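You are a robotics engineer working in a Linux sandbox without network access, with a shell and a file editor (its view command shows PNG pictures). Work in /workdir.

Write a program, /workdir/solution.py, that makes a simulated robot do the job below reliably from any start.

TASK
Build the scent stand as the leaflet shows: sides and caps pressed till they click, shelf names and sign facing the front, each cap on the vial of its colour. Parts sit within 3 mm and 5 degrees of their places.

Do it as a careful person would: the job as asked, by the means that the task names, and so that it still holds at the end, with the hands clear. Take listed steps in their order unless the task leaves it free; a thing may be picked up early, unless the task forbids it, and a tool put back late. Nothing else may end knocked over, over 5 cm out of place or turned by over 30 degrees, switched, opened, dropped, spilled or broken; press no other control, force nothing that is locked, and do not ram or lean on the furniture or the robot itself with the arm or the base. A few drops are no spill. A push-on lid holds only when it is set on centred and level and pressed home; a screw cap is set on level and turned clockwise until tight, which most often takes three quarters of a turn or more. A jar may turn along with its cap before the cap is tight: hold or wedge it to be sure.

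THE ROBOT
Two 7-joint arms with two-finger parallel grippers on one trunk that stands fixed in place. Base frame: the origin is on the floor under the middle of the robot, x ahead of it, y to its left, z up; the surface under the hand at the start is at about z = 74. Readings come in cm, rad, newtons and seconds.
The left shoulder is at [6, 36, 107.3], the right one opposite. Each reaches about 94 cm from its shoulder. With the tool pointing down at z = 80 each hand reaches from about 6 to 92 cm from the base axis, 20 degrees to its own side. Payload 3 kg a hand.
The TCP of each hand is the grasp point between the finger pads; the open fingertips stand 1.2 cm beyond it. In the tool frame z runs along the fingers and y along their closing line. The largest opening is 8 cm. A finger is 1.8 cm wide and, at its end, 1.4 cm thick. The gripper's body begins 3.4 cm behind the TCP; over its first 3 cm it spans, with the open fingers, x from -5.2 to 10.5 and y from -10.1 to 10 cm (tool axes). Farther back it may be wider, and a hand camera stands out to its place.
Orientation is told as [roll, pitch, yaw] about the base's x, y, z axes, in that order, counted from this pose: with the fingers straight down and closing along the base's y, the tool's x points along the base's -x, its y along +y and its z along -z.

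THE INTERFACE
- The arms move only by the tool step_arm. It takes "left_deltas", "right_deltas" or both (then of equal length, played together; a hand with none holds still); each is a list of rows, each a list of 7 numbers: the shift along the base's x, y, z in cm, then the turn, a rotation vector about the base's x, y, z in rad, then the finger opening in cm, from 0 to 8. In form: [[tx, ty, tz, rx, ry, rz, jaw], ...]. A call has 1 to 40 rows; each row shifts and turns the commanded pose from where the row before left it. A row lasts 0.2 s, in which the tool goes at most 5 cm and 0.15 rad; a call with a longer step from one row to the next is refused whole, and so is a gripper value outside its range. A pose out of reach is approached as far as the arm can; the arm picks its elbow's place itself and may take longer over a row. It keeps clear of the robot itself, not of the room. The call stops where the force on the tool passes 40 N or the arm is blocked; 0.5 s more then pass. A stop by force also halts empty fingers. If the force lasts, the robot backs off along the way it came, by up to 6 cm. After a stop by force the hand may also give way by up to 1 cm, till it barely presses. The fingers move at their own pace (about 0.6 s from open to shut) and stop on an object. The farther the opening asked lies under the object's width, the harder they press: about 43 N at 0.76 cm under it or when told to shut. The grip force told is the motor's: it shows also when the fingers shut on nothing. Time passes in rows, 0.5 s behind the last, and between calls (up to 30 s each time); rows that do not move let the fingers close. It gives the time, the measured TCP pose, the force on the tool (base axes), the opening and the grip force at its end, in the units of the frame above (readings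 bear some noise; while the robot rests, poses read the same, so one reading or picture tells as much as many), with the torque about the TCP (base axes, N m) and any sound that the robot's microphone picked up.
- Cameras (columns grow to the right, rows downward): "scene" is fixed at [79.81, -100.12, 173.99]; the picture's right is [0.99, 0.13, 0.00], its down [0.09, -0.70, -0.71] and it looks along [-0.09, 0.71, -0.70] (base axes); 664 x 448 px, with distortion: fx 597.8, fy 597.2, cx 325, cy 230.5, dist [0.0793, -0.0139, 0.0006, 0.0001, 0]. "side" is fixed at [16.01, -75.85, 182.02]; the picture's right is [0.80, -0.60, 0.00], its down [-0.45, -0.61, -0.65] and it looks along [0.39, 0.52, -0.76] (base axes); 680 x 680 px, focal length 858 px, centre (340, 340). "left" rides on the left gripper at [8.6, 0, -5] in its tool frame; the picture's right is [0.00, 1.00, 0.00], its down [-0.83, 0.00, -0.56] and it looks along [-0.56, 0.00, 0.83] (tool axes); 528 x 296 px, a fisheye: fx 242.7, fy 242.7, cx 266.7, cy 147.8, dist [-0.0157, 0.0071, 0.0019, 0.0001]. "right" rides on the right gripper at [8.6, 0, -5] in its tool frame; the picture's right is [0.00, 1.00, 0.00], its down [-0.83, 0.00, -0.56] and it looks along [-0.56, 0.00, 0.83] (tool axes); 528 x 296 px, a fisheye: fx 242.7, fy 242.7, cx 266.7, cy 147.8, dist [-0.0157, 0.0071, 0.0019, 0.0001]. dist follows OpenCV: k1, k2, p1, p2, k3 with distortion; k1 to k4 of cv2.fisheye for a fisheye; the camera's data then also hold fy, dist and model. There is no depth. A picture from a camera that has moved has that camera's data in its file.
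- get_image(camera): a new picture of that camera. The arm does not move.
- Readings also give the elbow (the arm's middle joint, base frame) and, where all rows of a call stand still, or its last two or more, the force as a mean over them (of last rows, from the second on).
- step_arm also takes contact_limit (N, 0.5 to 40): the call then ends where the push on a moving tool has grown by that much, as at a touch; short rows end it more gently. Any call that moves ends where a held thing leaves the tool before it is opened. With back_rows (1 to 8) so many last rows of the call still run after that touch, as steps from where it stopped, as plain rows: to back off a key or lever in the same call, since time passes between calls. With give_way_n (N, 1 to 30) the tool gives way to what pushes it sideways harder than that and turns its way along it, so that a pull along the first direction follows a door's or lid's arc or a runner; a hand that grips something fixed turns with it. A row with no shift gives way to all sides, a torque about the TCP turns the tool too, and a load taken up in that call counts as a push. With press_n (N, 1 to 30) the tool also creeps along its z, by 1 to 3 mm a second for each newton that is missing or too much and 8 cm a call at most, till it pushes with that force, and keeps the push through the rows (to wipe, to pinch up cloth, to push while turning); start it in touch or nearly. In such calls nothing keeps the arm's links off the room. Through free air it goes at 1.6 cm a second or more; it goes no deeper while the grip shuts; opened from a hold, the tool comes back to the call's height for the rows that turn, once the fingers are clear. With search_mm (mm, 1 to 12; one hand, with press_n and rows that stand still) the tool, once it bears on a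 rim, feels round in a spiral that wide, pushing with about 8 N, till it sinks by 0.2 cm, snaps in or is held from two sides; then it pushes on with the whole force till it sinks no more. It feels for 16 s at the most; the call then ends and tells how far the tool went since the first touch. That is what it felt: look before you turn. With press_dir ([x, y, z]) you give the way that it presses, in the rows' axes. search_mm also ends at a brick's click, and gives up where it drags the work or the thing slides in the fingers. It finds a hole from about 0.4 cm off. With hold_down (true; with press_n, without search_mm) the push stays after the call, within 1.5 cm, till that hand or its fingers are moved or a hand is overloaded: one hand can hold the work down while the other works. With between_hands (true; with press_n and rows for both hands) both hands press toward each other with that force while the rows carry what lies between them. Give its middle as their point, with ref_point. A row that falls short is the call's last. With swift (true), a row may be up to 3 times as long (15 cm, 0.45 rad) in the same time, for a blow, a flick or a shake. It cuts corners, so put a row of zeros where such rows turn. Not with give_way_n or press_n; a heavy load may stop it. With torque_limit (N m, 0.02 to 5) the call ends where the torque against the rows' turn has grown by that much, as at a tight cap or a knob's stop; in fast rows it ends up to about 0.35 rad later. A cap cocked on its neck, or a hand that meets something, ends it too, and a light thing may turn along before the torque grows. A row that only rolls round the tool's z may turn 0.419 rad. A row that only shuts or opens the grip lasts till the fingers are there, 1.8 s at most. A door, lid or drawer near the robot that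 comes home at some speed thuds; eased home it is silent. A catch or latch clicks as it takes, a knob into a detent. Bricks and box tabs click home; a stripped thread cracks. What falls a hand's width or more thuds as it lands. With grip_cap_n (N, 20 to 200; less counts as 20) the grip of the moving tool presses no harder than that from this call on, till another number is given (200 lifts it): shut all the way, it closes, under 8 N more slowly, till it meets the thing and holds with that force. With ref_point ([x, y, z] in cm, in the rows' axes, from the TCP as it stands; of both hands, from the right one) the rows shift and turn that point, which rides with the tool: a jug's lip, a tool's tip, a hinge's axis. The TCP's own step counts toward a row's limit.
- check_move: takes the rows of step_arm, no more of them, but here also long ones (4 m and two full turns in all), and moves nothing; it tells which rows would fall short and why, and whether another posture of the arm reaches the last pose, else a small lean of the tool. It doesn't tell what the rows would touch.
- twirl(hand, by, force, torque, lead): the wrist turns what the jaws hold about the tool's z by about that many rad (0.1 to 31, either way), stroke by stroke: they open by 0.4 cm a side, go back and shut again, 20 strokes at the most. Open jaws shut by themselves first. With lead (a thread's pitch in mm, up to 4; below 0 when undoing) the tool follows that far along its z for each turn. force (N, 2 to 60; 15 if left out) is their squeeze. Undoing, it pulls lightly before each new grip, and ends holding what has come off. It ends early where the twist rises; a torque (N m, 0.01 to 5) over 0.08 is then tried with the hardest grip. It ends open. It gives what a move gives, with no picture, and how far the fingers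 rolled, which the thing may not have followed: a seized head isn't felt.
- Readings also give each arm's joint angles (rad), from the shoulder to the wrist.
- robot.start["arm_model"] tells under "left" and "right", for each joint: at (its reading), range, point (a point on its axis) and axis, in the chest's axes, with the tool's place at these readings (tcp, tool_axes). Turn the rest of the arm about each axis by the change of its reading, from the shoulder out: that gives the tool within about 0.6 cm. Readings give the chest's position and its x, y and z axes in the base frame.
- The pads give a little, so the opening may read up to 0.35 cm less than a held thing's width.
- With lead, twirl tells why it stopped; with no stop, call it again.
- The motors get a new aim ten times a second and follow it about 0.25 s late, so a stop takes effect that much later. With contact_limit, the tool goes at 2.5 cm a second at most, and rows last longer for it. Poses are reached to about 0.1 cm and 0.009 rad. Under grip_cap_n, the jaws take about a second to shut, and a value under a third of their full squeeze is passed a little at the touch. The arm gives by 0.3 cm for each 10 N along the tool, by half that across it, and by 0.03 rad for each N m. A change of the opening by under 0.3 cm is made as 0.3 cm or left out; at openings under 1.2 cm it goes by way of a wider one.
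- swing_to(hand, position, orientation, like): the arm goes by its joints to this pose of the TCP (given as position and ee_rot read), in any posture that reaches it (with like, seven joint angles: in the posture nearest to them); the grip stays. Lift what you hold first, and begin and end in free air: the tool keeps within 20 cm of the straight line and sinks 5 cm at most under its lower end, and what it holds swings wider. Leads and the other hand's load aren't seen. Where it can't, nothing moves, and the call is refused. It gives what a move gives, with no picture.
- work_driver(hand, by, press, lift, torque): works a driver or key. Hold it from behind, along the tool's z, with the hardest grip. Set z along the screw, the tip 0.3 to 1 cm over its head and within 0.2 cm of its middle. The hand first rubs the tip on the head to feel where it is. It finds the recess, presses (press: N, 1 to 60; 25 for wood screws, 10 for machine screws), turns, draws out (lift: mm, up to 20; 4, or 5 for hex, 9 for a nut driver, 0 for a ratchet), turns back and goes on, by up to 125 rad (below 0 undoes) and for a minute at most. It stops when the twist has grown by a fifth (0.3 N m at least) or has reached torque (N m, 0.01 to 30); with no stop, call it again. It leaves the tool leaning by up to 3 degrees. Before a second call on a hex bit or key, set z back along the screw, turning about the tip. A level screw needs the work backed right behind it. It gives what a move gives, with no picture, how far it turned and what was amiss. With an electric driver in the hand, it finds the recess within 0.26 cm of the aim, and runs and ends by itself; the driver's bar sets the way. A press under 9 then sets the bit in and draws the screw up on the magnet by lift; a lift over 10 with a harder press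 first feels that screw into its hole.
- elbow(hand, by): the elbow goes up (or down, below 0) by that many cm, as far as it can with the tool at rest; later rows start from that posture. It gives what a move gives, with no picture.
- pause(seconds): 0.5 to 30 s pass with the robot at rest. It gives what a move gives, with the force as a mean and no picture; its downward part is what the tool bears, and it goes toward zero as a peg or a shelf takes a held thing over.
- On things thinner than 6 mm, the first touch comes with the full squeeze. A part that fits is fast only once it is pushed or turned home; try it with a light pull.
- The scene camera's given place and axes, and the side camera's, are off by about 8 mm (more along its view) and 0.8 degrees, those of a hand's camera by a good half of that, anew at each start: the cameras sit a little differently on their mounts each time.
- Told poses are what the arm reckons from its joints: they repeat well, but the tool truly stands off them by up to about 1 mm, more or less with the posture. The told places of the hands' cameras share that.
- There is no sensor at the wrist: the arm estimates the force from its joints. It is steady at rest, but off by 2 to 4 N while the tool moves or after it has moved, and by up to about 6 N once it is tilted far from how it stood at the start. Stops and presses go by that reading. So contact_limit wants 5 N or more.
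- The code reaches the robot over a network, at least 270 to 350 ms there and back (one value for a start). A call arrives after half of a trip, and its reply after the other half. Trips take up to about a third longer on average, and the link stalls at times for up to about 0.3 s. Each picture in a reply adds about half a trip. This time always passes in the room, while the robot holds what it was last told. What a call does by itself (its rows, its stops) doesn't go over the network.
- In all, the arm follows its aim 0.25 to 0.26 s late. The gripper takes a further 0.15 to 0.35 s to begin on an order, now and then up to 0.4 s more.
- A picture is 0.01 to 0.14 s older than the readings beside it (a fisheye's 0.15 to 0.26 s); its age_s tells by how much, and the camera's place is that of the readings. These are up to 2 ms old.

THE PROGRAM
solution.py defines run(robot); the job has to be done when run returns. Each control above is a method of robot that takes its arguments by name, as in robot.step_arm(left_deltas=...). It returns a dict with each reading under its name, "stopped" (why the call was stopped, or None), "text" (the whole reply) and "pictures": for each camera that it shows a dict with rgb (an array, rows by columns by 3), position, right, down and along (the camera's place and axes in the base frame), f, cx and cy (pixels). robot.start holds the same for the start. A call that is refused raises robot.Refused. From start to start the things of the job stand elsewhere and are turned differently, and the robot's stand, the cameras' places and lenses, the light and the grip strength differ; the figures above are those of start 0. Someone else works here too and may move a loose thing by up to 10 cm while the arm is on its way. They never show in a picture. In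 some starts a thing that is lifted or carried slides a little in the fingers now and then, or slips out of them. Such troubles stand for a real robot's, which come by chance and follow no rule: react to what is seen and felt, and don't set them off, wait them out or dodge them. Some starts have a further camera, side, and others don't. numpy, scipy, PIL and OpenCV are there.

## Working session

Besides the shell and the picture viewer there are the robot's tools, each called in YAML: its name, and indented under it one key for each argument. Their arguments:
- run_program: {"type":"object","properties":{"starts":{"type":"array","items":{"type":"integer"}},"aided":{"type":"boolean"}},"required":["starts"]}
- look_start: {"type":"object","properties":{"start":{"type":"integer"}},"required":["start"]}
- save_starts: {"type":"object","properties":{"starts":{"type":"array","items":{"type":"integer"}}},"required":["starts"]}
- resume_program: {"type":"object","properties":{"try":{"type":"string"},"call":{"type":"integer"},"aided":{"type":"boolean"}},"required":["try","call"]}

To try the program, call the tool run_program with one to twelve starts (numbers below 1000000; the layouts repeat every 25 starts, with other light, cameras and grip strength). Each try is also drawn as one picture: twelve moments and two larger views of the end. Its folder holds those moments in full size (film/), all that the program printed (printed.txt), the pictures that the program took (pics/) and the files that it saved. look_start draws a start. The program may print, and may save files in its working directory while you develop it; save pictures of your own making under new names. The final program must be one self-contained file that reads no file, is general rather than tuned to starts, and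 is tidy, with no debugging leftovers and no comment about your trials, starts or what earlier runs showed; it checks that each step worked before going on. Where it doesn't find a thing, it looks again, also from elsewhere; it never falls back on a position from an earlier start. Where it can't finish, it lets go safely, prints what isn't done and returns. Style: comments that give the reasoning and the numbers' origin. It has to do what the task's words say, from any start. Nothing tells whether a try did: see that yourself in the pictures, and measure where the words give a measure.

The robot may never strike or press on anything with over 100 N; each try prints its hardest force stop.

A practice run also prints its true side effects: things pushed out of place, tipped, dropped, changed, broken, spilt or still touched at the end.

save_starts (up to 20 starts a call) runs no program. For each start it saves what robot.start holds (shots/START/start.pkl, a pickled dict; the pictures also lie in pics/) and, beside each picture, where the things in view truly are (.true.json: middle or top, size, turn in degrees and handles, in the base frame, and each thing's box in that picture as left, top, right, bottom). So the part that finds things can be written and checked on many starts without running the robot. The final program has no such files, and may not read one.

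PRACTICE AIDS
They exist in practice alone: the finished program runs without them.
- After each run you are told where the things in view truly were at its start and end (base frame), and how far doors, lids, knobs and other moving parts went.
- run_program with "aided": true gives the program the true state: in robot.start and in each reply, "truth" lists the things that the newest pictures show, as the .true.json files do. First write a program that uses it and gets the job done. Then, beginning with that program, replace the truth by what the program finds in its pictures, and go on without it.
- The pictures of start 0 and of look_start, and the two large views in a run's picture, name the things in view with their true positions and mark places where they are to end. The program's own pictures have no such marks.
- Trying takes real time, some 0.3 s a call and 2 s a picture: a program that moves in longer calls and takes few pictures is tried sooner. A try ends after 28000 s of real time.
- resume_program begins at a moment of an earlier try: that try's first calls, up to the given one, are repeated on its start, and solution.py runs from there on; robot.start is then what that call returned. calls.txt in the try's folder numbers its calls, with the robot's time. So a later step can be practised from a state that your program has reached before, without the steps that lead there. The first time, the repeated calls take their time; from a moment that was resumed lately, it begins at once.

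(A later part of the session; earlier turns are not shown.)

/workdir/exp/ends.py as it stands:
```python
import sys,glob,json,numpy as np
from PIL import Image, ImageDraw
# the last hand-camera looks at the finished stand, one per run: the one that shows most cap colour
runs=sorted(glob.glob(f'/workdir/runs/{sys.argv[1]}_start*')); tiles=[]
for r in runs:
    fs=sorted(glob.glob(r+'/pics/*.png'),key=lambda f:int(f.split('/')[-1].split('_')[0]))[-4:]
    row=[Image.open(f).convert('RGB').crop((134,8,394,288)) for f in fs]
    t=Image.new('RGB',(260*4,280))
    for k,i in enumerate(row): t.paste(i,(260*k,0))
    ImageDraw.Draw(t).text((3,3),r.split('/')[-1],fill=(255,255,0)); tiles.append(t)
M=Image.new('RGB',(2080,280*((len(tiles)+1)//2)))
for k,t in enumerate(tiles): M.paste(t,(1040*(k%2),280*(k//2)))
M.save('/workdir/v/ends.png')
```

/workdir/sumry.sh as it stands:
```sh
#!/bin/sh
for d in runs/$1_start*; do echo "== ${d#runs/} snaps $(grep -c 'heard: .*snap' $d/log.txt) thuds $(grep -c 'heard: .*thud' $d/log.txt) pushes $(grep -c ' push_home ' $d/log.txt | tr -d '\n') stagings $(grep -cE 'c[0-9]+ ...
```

run_program:
  starts: [252,253,254,255,256,257,258,259,260,261]

```text
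start 252: the program ran to its end; ended at 1158 s after 473 calls; force stops 0; side effects: none; picture: runs/044_start252/film.png
truly, at the start (base frame, cm): stand board middle [67.2, -3.0, 74.9], turned 161.0 degrees; brown shelf middle [71.6, 21.8, 74.9], turned -7.0 degrees; orange vial middle [86.9, -23.3, 76.9], turned -15.0 degrees; blue vial middle [72.1, -22.8, 76.9], turned 1.0 degrees; pink shelf middle [86.5, -5.1, 74.9], turned -90.0 degrees; red vial middle [80.8, -29.9, 76.9], turned 17.0 degrees; purple vial middle [91.9, -34.4, 76.9], turned 2.0 degrees; cream shelf middle [72.0, 13.3, 74.9], turned 0.0 degrees; yellow vial middle [74.5, -32.6, 76.9], turned -12.0 degrees; green vial middle [81.9, -24.7, 76.9], turned 3.0 degrees; name board middle [73.2, -18.8, 76.1], turned -180.0 degrees; stepped side middle [62.5, 36.8, 82.5], turned -104.0 degrees; stepped side middle [61.1, 31.0, 82.5], turned -104.0 degrees; orange cap middle [52.7, -32.0, 74.9], turned -154.0 degrees; blue cap middle [72.5, -41.7, 74.9], turned 102.0 degrees; red cap middle [66.8, -25.7, 74.9], turned -79.0 degrees
truly, at the end (base frame, cm): stand board middle [67.2, -3.0, 74.9], turned 161.0 degrees; brown shelf middle [69.2, 2.8, 78.5], turned 161.0 degrees; orange vial middle [73.1, 1.4, 81.3], turned -179.0 degrees; blue vial middle [65.5, 4.1, 81.3], turned 138.0 degrees; pink shelf middle [67.5, -2.1, 81.5], turned 161.0 degrees; red vial middle [71.4, -3.4, 84.3], turned 178.0 degrees; purple vial middle [63.8, -0.8, 84.3], turned -88.0 degrees; cream shelf middle [65.9, -7.0, 84.5], turned 161.0 degrees; yellow vial middle [69.7, -8.3, 87.3], turned 128.0 degrees; green vial middle [62.2, -5.7, 87.3], turned -180.0 degrees; name board middle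 [64.6, -10.3, 91.4], turned 161.0 degrees; stepped side middle [59.2, -0.2, 82.7], turned 161.0 degrees; stepped side middle [75.2, -5.8, 82.7], turned 161.0 degrees; orange cap middle [73.1, 1.4, 83.8], turned 140.0 degrees; blue cap middle [65.5, 4.1, 83.8], turned 159.0 degrees; red cap middle [71.4, -3.4, 86.8], turned 47.0 degrees

start 253: the program ran to its end; ended at 964 s after 413 calls; force stops 0; side effects: none; picture: runs/044_start253/film.png
truly, at the start (base frame, cm): stand board middle [71.0, -3.0, 74.9], turned -90.0 degrees; brown shelf middle [65.3, 21.0, 74.9], turned 5.0 degrees; orange vial middle [85.9, -27.3, 76.9], turned 62.0 degrees; blue vial middle [74.2, -23.7, 76.9], turned -35.0 degrees; pink shelf middle [85.0, -2.3, 74.9], turned -89.0 degrees; red vial middle [73.2, -37.0, 76.9], turned 157.0 degrees; purple vial middle [81.1, -40.4, 76.9], turned 18.0 degrees; cream shelf middle [74.9, 12.9, 74.9], turned 0.0 degrees; yellow vial middle [82.3, -32.5, 76.9], turned 5.0 degrees; green vial middle [73.5, -30.4, 76.9], turned -14.0 degrees; name board middle [75.4, -18.0, 76.1], turned 174.0 degrees; stepped side middle [73.7, 38.4, 82.5], turned -116.0 degrees; stepped side middle [71.1, 33.0, 82.5], turned -116.0 degrees; orange cap middle [53.3, -25.3, 74.9], turned -71.0 degrees; blue cap middle [62.3, -30.6, 74.9], turned -66.0 degrees; red cap middle [56.2, -14.2, 74.9], turned -109.0 degrees
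truly, at the end (base frame, cm): stand board middle [71.0, -3.0, 74.9], turned -90.0 degrees; brown shelf middle [65.0, -3.0, 78.5], turned -90.0 degrees; orange vial middle [65.0, 1.0, 81.3], turned 39.0 degrees; blue vial middle [65.0, -7.0, 81.3], turned -117.0 degrees; pink shelf middle [70.2, -3.0, 81.5], turned -90.0 degrees; red vial middle [70.3, 1.0, 84.3], turned -140.0 degrees; purple vial middle [70.3, -7.0, 84.3], turned 27.0 degrees; cream shelf middle [75.4, -3.0, 84.5], turned -90.0 degrees; yellow vial middle [75.5, 1.0, 87.3], turned 49.0 degrees; green vial middle [75.4, -7.1, 87.3], turned -105.0 degrees; name board middle [78.8, -3.0, 91.4], turned -90.0 degrees; stepped side middle [71.0, -11.5, 82.7], turned -90.0 degrees; stepped side middle [71.0, 5.5, 82.7], turned -90.0 degrees; orange cap middle [65.0, 1.0, 83.8], turned 104.0 degrees; blue cap middle [65.0, -7.0, 83.8], turned -55.0 degrees; red cap middle [70.3, 1.0, 86.8], turned -131.0 degrees

start 254: the program ran to its end; ended at 2203 s after 773 calls; force stops 0; side effects: none; picture: runs/044_start254/film.png
truly, at the start (base frame, cm): stand board middle [54.4, 7.3, 74.9], turned -92.0 degrees; brown shelf middle [67.7, 32.0, 74.9], turned 0.0 degrees; orange vial middle [77.1, -11.6, 76.9], turned 7.0 degrees; blue vial middle [64.3, -13.0, 76.9], turned 17.0 degrees; pink shelf middle [72.8, 3.0, 74.9], turned -83.0 degrees; red vial middle [75.6, -20.4, 76.9], turned 160.0 degrees; purple vial middle [83.8, -14.7, 76.9], turned -29.0 degrees; cream shelf middle [67.7, 24.6, 74.9], turned -2.0 degrees; yellow vial middle [63.1, -24.4, 76.9], turned -21.0 degrees; green vial middle [64.7, -18.6, 76.9], turned 25.0 degrees; name board middle [52.4, -8.0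, 76.1], turned -179.0 degrees; stepped side middle [68.1, 46.1, 82.5], turned -98.0 degrees; stepped side middle [67.2, 40.2, 82.5], turned -98.0 degrees; orange cap middle [45.9, -14.9, 74.9], turned -84.0 degrees; blue cap middle [51.5, -19.8, 74.9], turned -103.0 degrees; red cap middle [58.7, -13.8, 74.9], turned -72.0 degrees
truly, at the end (base frame, cm): stand board middle [54.4, 7.3, 74.9], turned -92.0 degrees; brown shelf middle [48.4, 7.5, 78.5], turned -92.0 degrees; orange vial middle [48.6, 11.5, 81.3], turned -106.0 degrees; blue vial middle [48.3, 3.4, 81.3], turned -62.0 degrees; pink shelf middle [53.5, 7.4, 81.5], turned -93.0 degrees; red vial middle [53.7, 11.5, 84.3], turned -153.0 degrees; purple vial middle [53.4, 3.5, 84.3], turned -65.0 degrees; cream shelf middle [58.8, 7.1, 84.5], turned -92.0 degrees; yellow vial middle [59.0, 11.2, 87.3], turned -162.0 degrees; green vial middle [58.6, 3.2, 87.3], turned -156.0 degrees; name board middle [62.2, 7.0, 91.4], turned -92.0 degrees; stepped side middle [54.1, -1.2, 82.7], turned -92.0 degrees; stepped side middle [54.7, 15.8, 82.7], turned -92.0 degrees; orange cap middle [48.6, 11.5, 83.8], turned -12.0 degrees; blue cap middle [48.3, 3.4, 83.8], turned -107.0 degrees; red cap middle [53.7, 11.5, 86.8], turned -138.0 degrees

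start 255: the program ran to its end; ended at 1094 s after 434 calls; force stops 0; side effects: none; picture: runs/044_start255/film.png
truly, at the start (base frame, cm): stand board middle [64.2, -6.6, 74.9], turned 177.0 degrees; brown shelf middle [74.2, 16.7, 74.9], turned -1.0 degrees; orange vial middle [85.7, -27.3, 76.9], turned 1.0 degrees; blue vial middle [73.4, -29.6, 76.9], turned 7.0 degrees; pink shelf middle [82.7, -9.4, 74.9], turned 106.0 degrees; red vial middle [68.7, -46.3, 76.9], turned 97.0 degrees; purple vial middle [75.8, -44.5, 76.9], turned -141.0 degrees; cream shelf middle [68.3, 7.7, 74.9], turned 0.0 degrees; yellow vial middle [78.5, -36.6, 76.9], turned 37.0 degrees; green vial middle [78.8, -30.9, 76.9], turned 11.0 degrees; name board middle [70.7, -24.7, 76.1], turned -179.0 degrees; stepped side middle [72.2, 32.3, 82.5], turned -97.0 degrees; stepped side middle [71.5, 26.4, 82.5], turned -97.0 degrees; orange cap middle [50.1, -25.7, 74.9], turned -107.0 degrees; blue cap middle [55.5, -31.0, 74.9], turned -72.0 degrees; red cap middle [66.2, -29.2, 74.9], turned -97.0 degrees
truly, at the end (base frame, cm): stand board middle [64.2, -6.6, 74.9], turned 177.0 degrees; brown shelf middle [64.6, -0.5, 78.5], turned 177.0 degrees; orange vial middle [68.7, -0.8, 81.3], turned -147.0 degrees; blue vial middle [60.7, -0.2, 81.3], turned 158.0 degrees; pink shelf middle [64.3, -5.7, 81.5], turned 177.0 degrees; red vial middle [68.4, -5.9, 84.3], turned 102.0 degrees; purple vial middle [60.4, -5.4, 84.3], turned -153.0 degrees; cream shelf middle [64.0, -10.9, 84.5], turned 176.0 degrees; yellow vial middle [68.1, -11.2, 87.3], turned -145.0 degrees; green vial middle [60.0, -10.6, 87.3], turned -168.0 degrees; name board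 middle [63.7, -14.5, 91.4], turned 177.0 degrees; stepped side middle [55.7, -6.1, 82.7], turned 177.0 degrees; stepped side middle [72.7, -7.1, 82.7], turned 176.0 degrees; orange cap middle [68.7, -0.8, 83.8], turned -107.0 degrees; blue cap middle [60.7, -0.2, 83.8], turned 121.0 degrees; red cap middle [68.4, -5.9, 86.8], turned 37.0 degrees

start 256: the program ran to its end; ended at 1042 s after 421 calls; force stops 0; side effects: none; picture: runs/044_start256/film.png
truly, at the start (base frame, cm): stand board middle [55.4, 7.6, 74.9], turned -13.0 degrees; brown shelf middle [61.9, 31.1, 74.9], turned -7.0 degrees; orange vial middle [72.9, -21.8, 76.9], turned -6.0 degrees; blue vial middle [61.5, -13.4, 76.9], turned 6.0 degrees; pink shelf middle [73.3, 8.1, 74.9], turned -85.0 degrees; red vial middle [68.1, -19.5, 76.9], turned -6.0 degrees; purple vial middle [82.8, -19.2, 76.9], turned 16.0 degrees; cream shelf middle [62.0, 23.3, 74.9], turned 0.0 degrees; yellow vial middle [62.7, -19.3, 76.9], turned -158.0 degrees; green vial middle [75.0, -15.5, 76.9], turned -30.0 degrees; name board middle [67.1, -8.5, 76.1], turned -176.0 degrees; stepped side middle [53.1, 48.2, 82.5], turned -85.0 degrees; stepped side middle [53.6, 42.2, 82.5], turned -85.0 degrees; orange cap middle [42.6, -11.8, 74.9], turned -31.0 degrees; blue cap middle [68.1, -13.6, 74.9], turned -109.0 degrees; red cap middle [51.4, -8.9, 74.9], turned -72.0 degrees
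truly, at the end (base frame, cm): stand board middle [55.4, 7.6, 74.9], turned -13.0 degrees; brown shelf middle [54.1, 1.7, 78.5], turned -13.0 degrees; orange vial middle [50.3, 2.6, 81.3], turned 122.0 degrees; blue vial middle [58.0, 0.7, 81.3], turned 23.0 degrees; pink shelf middle [55.3, 6.7, 81.5], turned -13.0 degrees; red vial middle [51.5, 7.5, 84.3], turned -83.0 degrees; purple vial middle [59.3, 5.8, 84.3], turned 87.0 degrees; cream shelf middle [56.5, 11.8, 84.5], turned -13.0 degrees; yellow vial middle [52.6, 12.6, 87.3], turned -77.0 degrees; green vial middle [60.5, 10.9, 87.3], turned -27.0 degrees; name board middle [57.2, 15.2, 91.4], turned -13.0 degrees; stepped side middle [63.7, 5.6, 82.7], turned -13.0 degrees; stepped side middle [47.2, 9.6, 82.7], turned -13.0 degrees; orange cap middle [50.3, 2.6, 83.8], turned -150.0 degrees; blue cap middle [58.0, 0.7, 83.8], turned -104.0 degrees; red cap middle [51.5, 7.5, 86.8], turned -61.0 degrees

start 257: the program ran to its end; ended at 1107 s after 444 calls; force stops 1, the hardest at 40 N; side effects: none; picture: runs/044_start257/film.png
truly, at the start (base frame, cm): stand board middle [61.2, -8.7, 74.9], turned -95.0 degrees; brown shelf middle [58.2, 16.7, 74.9], turned -9.0 degrees; orange vial middle [74.2, -33.9, 76.9], turned -18.0 degrees; blue vial middle [65.2, -28.1, 76.9], turned 5.0 degrees; pink shelf middle [76.5, -8.1, 74.9], turned -89.0 degrees; red vial middle [64.5, -43.2, 76.9], turned 0.0 degrees; purple vial middle [81.3, -33.0, 76.9], turned -16.0 degrees; cream shelf middle [63.6, 7.8, 74.9], turned 3.0 degrees; yellow vial middle [66.9, -36.2, 76.9], turned 9.0 degrees; green vial middle [71.0, -28.0, 76.9], turned 72.0 degrees; name board middle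 [62.0, -23.0, 76.1], turned -180.0 degrees; stepped side middle [71.5, 31.0, 82.5], turned -88.0 degrees; stepped side middle [71.6, 25.0, 82.5], turned -88.0 degrees; orange cap middle [40.7, -27.8, 74.9], turned -64.0 degrees; blue cap middle [56.6, -43.0, 74.9], turned -77.0 degrees; red cap middle [56.9, -27.2, 74.9], turned 11.0 degrees
truly, at the end (base frame, cm): stand board middle [61.1, -8.7, 74.9], turned -95.0 degrees; brown shelf middle [55.1, -8.2, 78.5], turned -95.0 degrees; orange vial middle [55.4, -4.3, 81.3], turned -130.0 degrees; blue vial middle [54.8, -12.2, 81.3], turned 51.0 degrees; pink shelf middle [60.2, -8.6, 81.5], turned -94.0 degrees; red vial middle [60.6, -4.6, 84.3], turned -145.0 degrees; purple vial middle [59.9, -12.7, 84.3], turned -82.0 degrees; cream shelf middle [65.5, -9.1, 84.5], turned -95.0 degrees; yellow vial middle [65.9, -5.0, 87.3], turned -91.0 degrees; green vial middle [65.2, -13.0, 87.3], turned -17.0 degrees; name board middle [68.9, -9.3, 91.4], turned -95.0 degrees; stepped side middle [60.5, -17.1, 82.7], turned -95.0 degrees; stepped side middle [61.8, -0.2, 82.7], turned -95.0 degrees; orange cap middle [55.4, -4.3, 83.8], turned 134.0 degrees; blue cap middle [54.8, -12.2, 83.8], turned -26.0 degrees; red cap middle [60.6, -4.6, 86.8], turned -132.0 degrees

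start 258: the program ran to its end; ended at 1124 s after 451 calls; force stops 0; side effects: none; picture: runs/044_start258/film.png
truly, at the start (base frame, cm): stand board middle [69.3, -2.6, 74.9], turned -86.0 degrees; brown shelf middle [77.6, 20.0, 74.9], turned -2.0 degrees; orange vial middle [86.2, -25.9, 76.9], turned -148.0 degrees; blue vial middle [72.2, -24.6, 76.9], turned -1.0 degrees; pink shelf middle [85.2, -3.2, 74.9], turned -91.0 degrees; red vial middle [74.4, -41.1, 76.9], turned -35.0 degrees; purple vial middle [76.2, -35.4, 76.9], turned -20.0 degrees; cream shelf middle [72.0, 13.3, 74.9], turned 0.0 degrees; yellow vial middle [76.1, -30.3, 76.9], turned -3.0 degrees; green vial middle [80.0, -24.5, 76.9], turned -10.0 degrees; name board middle [73.7, -18.3, 76.1], turned 172.0 degrees; stepped side middle [63.6, 38.3, 82.5], turned -73.0 degrees; stepped side middle [65.4, 32.6, 82.5], turned -73.0 degrees; orange cap middle [58.2, -30.2, 74.9], turned -101.0 degrees; blue cap middle [51.9, -30.6, 74.9], turned 18.0 degrees; red cap middle [54.5, -21.1, 74.9], turned -106.0 degrees
truly, at the end (base frame, cm): stand board middle [69.3, -2.6, 74.9], turned -86.0 degrees; brown shelf middle [63.3, -3.1, 78.5], turned -86.0 degrees; orange vial middle [63.0, 0.9, 81.3], turned 160.0 degrees; blue vial middle [63.7, -7.1, 81.3], turned -66.0 degrees; pink shelf middle [68.5, -2.7, 81.5], turned -86.0 degrees; red vial middle [68.3, 1.2, 84.3], turned 45.0 degrees; purple vial middle [68.9, -6.7, 84.3], turned 45.0 degrees; cream shelf middle [73.7, -2.3, 84.5], turned -86.0 degrees; yellow vial middle [73.5, 1.8, 87.3], turned -91.0 degrees; green vial middle [74.1, -6.2, 87.3], turned -85.0 degrees; name board middle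 [77.2, -2.0, 91.4], turned -85.0 degrees; stepped side middle [70.0, -11.1, 82.7], turned -85.0 degrees; stepped side middle [68.7, 5.9, 82.7], turned -86.0 degrees; orange cap middle [63.0, 0.9, 83.8], turned -120.0 degrees; blue cap middle [63.7, -7.1, 83.8], turned 165.0 degrees; red cap middle [68.3, 1.2, 86.8], turned -41.0 degrees

start 259: the program ran to its end; ended at 1055 s after 436 calls; force stops 0; side effects: none; picture: runs/044_start259/film.png
truly, at the start (base frame, cm): stand board middle [61.8, -2.2, 74.9], turned -93.0 degrees; brown shelf middle [64.2, 22.6, 74.9], turned 11.0 degrees; orange vial middle [79.6, -31.0, 76.9], turned 16.0 degrees; blue vial middle [63.4, -23.4, 76.9], turned 2.0 degrees; pink shelf middle [77.5, -2.3, 74.9], turned -96.0 degrees; red vial middle [62.9, -36.5, 76.9], turned -7.0 degrees; purple vial middle [76.1, -24.6, 76.9], turned 154.0 degrees; cream shelf middle [58.8, 13.4, 74.9], turned -1.0 degrees; yellow vial middle [63.7, -30.9, 76.9], turned 10.0 degrees; green vial middle [69.5, -26.5, 76.9], turned 61.0 degrees; name board middle [62.0, -18.0, 76.1], turned 180.0 degrees; stepped side middle [69.5, 38.4, 82.5], turned -88.0 degrees; stepped side middle [69.6, 32.4, 82.5], turned -88.0 degrees; orange cap middle [43.8, -29.1, 74.9], turned -174.0 degrees; blue cap middle [69.8, -39.2, 74.9], turned -124.0 degrees; red cap middle [47.3, -12.6, 74.9], turned -78.0 degrees
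truly, at the end (base frame, cm): stand board middle [61.8, -2.2, 74.9], turned -93.0 degrees; brown shelf middle [55.7, -1.9, 78.5], turned -93.0 degrees; orange vial middle [55.9, 2.0, 81.3], turned -96.0 degrees; blue vial middle [55.5, -5.9, 81.3], turned -84.0 degrees; pink shelf middle [60.9, -2.2, 81.5], turned -93.0 degrees; red vial middle [61.2, 1.8, 84.3], turned -153.0 degrees; purple vial middle [60.7, -6.2, 84.3], turned 54.0 degrees; cream shelf middle [66.1, -2.5, 84.5], turned -93.0 degrees; yellow vial middle [66.4, 1.6, 87.3], turned -92.0 degrees; green vial middle [66.0, -6.5, 87.3], turned -35.0 degrees; name board middle [69.6, -2.7, 91.4], turned -93.0 degrees; stepped side middle [61.3, -10.7, 82.7], turned -93.0 degrees; stepped side middle [62.2, 6.3, 82.7], turned -93.0 degrees; orange cap middle [55.9, 2.0, 83.8], turned 48.0 degrees; blue cap middle [55.5, -5.9, 83.8], turned -143.0 degrees; red cap middle [61.2, 1.8, 86.8], turned -120.0 degrees

start 260: the program ran to its end; ended at 1182 s after 464 calls; force stops 0; side effects: none; picture: runs/044_start260/film.png
truly, at the start (base frame, cm): stand board middle [67.0, -8.3, 74.9], turned -94.0 degrees; brown shelf middle [67.0, 16.0, 74.9], turned 2.0 degrees; orange vial middle [80.1, -36.1, 76.9], turned 15.0 degrees; blue vial middle [74.8, -28.7, 76.9], turned 16.0 degrees; pink shelf middle [84.2, -7.6, 74.9], turned -87.0 degrees; red vial middle [72.3, -40.3, 76.9], turned 13.0 degrees; purple vial middle [72.5, -47.7, 76.9], turned 103.0 degrees; cream shelf middle [71.9, 9.1, 74.9], turned 0.0 degrees; yellow vial middle [73.7, -35.1, 76.9], turned 6.0 degrees; green vial middle [85.8, -31.8, 76.9], turned -6.0 degrees; name board middle [77.2, -24.0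, 76.1], turned -179.0 degrees; stepped side middle [71.6, 31.5, 82.5], turned -127.0 degrees; stepped side middle [68.0, 26.7, 82.5], turned -127.0 degrees; orange cap middle [51.3, -31.5, 74.9], turned -77.0 degrees; blue cap middle [65.8, -43.7, 74.9], turned -103.0 degrees; red cap middle [56.4, -23.3, 74.9], turned -93.0 degrees
truly, at the end (base frame, cm): stand board middle [66.9, -8.3, 74.9], turned -95.0 degrees; brown shelf middle [60.9, -7.9, 78.5], turned -95.0 degrees; orange vial middle [61.2, -3.8, 81.3], turned -171.0 degrees; blue vial middle [60.6, -11.9, 81.3], turned -99.0 degrees; pink shelf middle [66.1, -8.2, 81.5], turned -95.0 degrees; red vial middle [66.5, -4.2, 84.3], turned 76.0 degrees; purple vial middle [65.8, -12.3, 84.3], turned 173.0 degrees; cream shelf middle [71.2, -8.7, 84.5], turned -95.0 degrees; yellow vial middle [71.6, -4.8, 87.3], turned -108.0 degrees; green vial middle [71.0, -12.7, 87.3], turned -61.0 degrees; name board middle [74.7, -8.9, 91.4], turned -95.0 degrees; stepped side middle [66.3, -16.8, 82.7], turned -95.0 degrees; stepped side middle [67.6, 0.2, 82.7], turned -95.0 degrees; orange cap middle [61.2, -3.8, 83.8], turned 70.0 degrees; blue cap middle [60.6, -11.9, 83.8], turned -123.0 degrees; red cap middle [66.5, -4.2, 86.8], turned 139.0 degrees

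start 261: the program ran to its end; ended at 1146 s after 441 calls; force stops 0; side effects: none; picture: runs/044_start261/film.png
truly, at the start (base frame, cm): stand board middle [62.2, 2.3, 74.9], turned -90.0 degrees; brown shelf middle [61.5, 26.0, 74.9], turned 0.0 degrees; orange vial middle [67.1, -13.3, 76.9], turned -38.0 degrees; blue vial middle [64.6, -20.1, 76.9], turned 57.0 degrees; pink shelf middle [76.3, 2.0, 74.9], turned -90.0 degrees; red vial middle [73.4, -26.4, 76.9], turned -19.0 degrees; purple vial middle [70.7, -34.1, 76.9], turned -11.0 degrees; cream shelf middle [60.0, 18.4, 74.9], turned 5.0 degrees; yellow vial middle [64.0, -28.3, 76.9], turned -16.0 degrees; green vial middle [75.0, -20.5, 76.9], turned 1.0 degrees; name board middle [51.7, -14.2, 76.1], turned -176.0 degrees; stepped side middle [56.1, 40.7, 82.5], turned -59.0 degrees; stepped side middle [59.2, 35.6, 82.5], turned -59.0 degrees; orange cap middle [42.3, -23.9, 74.9], turned -160.0 degrees; blue cap middle [62.4, -33.3, 74.9], turned -98.0 degrees; red cap middle [47.2, -7.5, 74.9], turned 52.0 degrees
truly, at the end (base frame, cm): stand board middle [62.2, 2.3, 74.9], turned -90.0 degrees; brown shelf middle [56.2, 2.4, 78.5], turned -90.0 degrees; orange vial middle [56.3, 6.4, 81.3], turned -145.0 degrees; blue vial middle [56.1, -1.6, 81.3], turned 2.0 degrees; pink shelf middle [61.3, 2.4, 81.5], turned -90.0 degrees; red vial middle [61.4, 6.4, 84.3], turned 10.0 degrees; purple vial middle [61.3, -1.6, 84.3], turned -119.0 degrees; cream shelf middle [66.6, 2.3, 84.5], turned -90.0 degrees; yellow vial middle [66.7, 6.3, 87.3], turned -122.0 degrees; green vial middle [66.6, -1.7, 87.3], turned -78.0 degrees; name board middle [70.0, 2.3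, 91.4], turned -90.0 degrees; stepped side middle [62.2, -6.2, 82.7], turned -90.0 degrees; stepped side middle [62.2, 10.8, 82.7], turned -91.0 degrees; orange cap middle [56.3, 6.4, 83.8], turned 4.0 degrees; blue cap middle [56.1, -1.6, 83.8], turned -70.0 degrees; red cap middle [61.4, 6.4, 86.8], turned 25.0 degrees
```

```bash
cd /workdir && W=170 ./sumry.sh 044 && cat runs/044_start*/printed.txt && python exp/ends.py 044
```

```text
== 044_start252 snaps 8 thuds 0 pushes 2 stagings 4 handovers 0 real 1273 s mounted 18
 c159 !! take the brown shelf is not where it was
== 044_start253 snaps 8 thuds 0 pushes 0 stagings 3 handovers 0 real 1154 s mounted 18
== 044_start254 snaps 8 thuds 2 pushes 2 stagings 6 handovers 4 real 2089 s mounted 18
 c114 !! take the fingers missed the pink shelf
 c190 !! take the sign slipped out of the fingers
 c479 !! insert the purple cap slipped out of the fingers
 c655 !! insert the green cap slipped out of the fingers
== 044_start255 snaps 8 thuds 0 pushes 1 stagings 2 handovers 0 real 1276 s mounted 18
 c42 !! take the right arm stopped in row 6 (right hand): the force on the tool changed by as much as was asked; the commanded pose now lies on the row's line, as far alo
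== 044_start256 snaps 8 thuds 0 pushes 2 stagings 0 handovers 0 real 1223 s mounted 18
 c112 !! take the right arm stopped in row 6 (right hand): the force on the tool changed by as much as was asked; the commanded pose now lies on the row's line, as far al
== 044_start257 snaps 8 thuds 0 pushes 1 stagings 3 handovers 0 real 1253 s mounted 18
 c57 r [62.09 -23.14 77.56] F [0.3 0.8 0.8] open 1.92 stopped in row 4 (right hand): F passed its limit at 40 N (the readings are from after the stop)
 c304 !! take the orange cap is not where it was
== 044_start258 snaps 8 thuds 0 pushes 1 stagings 3 handovers 0 real 1242 s mounted 18
 c425 !! review the left arm fell short
== 044_start259 snaps 8 thuds 0 pushes 2 stagings 3 handovers 0 real 1196 s mounted 18
== 044_start260 snaps 8 thuds 1 pushes 1 stagings 2 handovers 1 real 1298 s mounted 18
 c349 !! insert the yellow cap slipped out of the fingers
== 044_start261 snaps 8 thuds 0 pushes 2 stagings 1 handovers 0 real 1266 s mounted 18
 c143 !! take the cream shelf is not where it was
```

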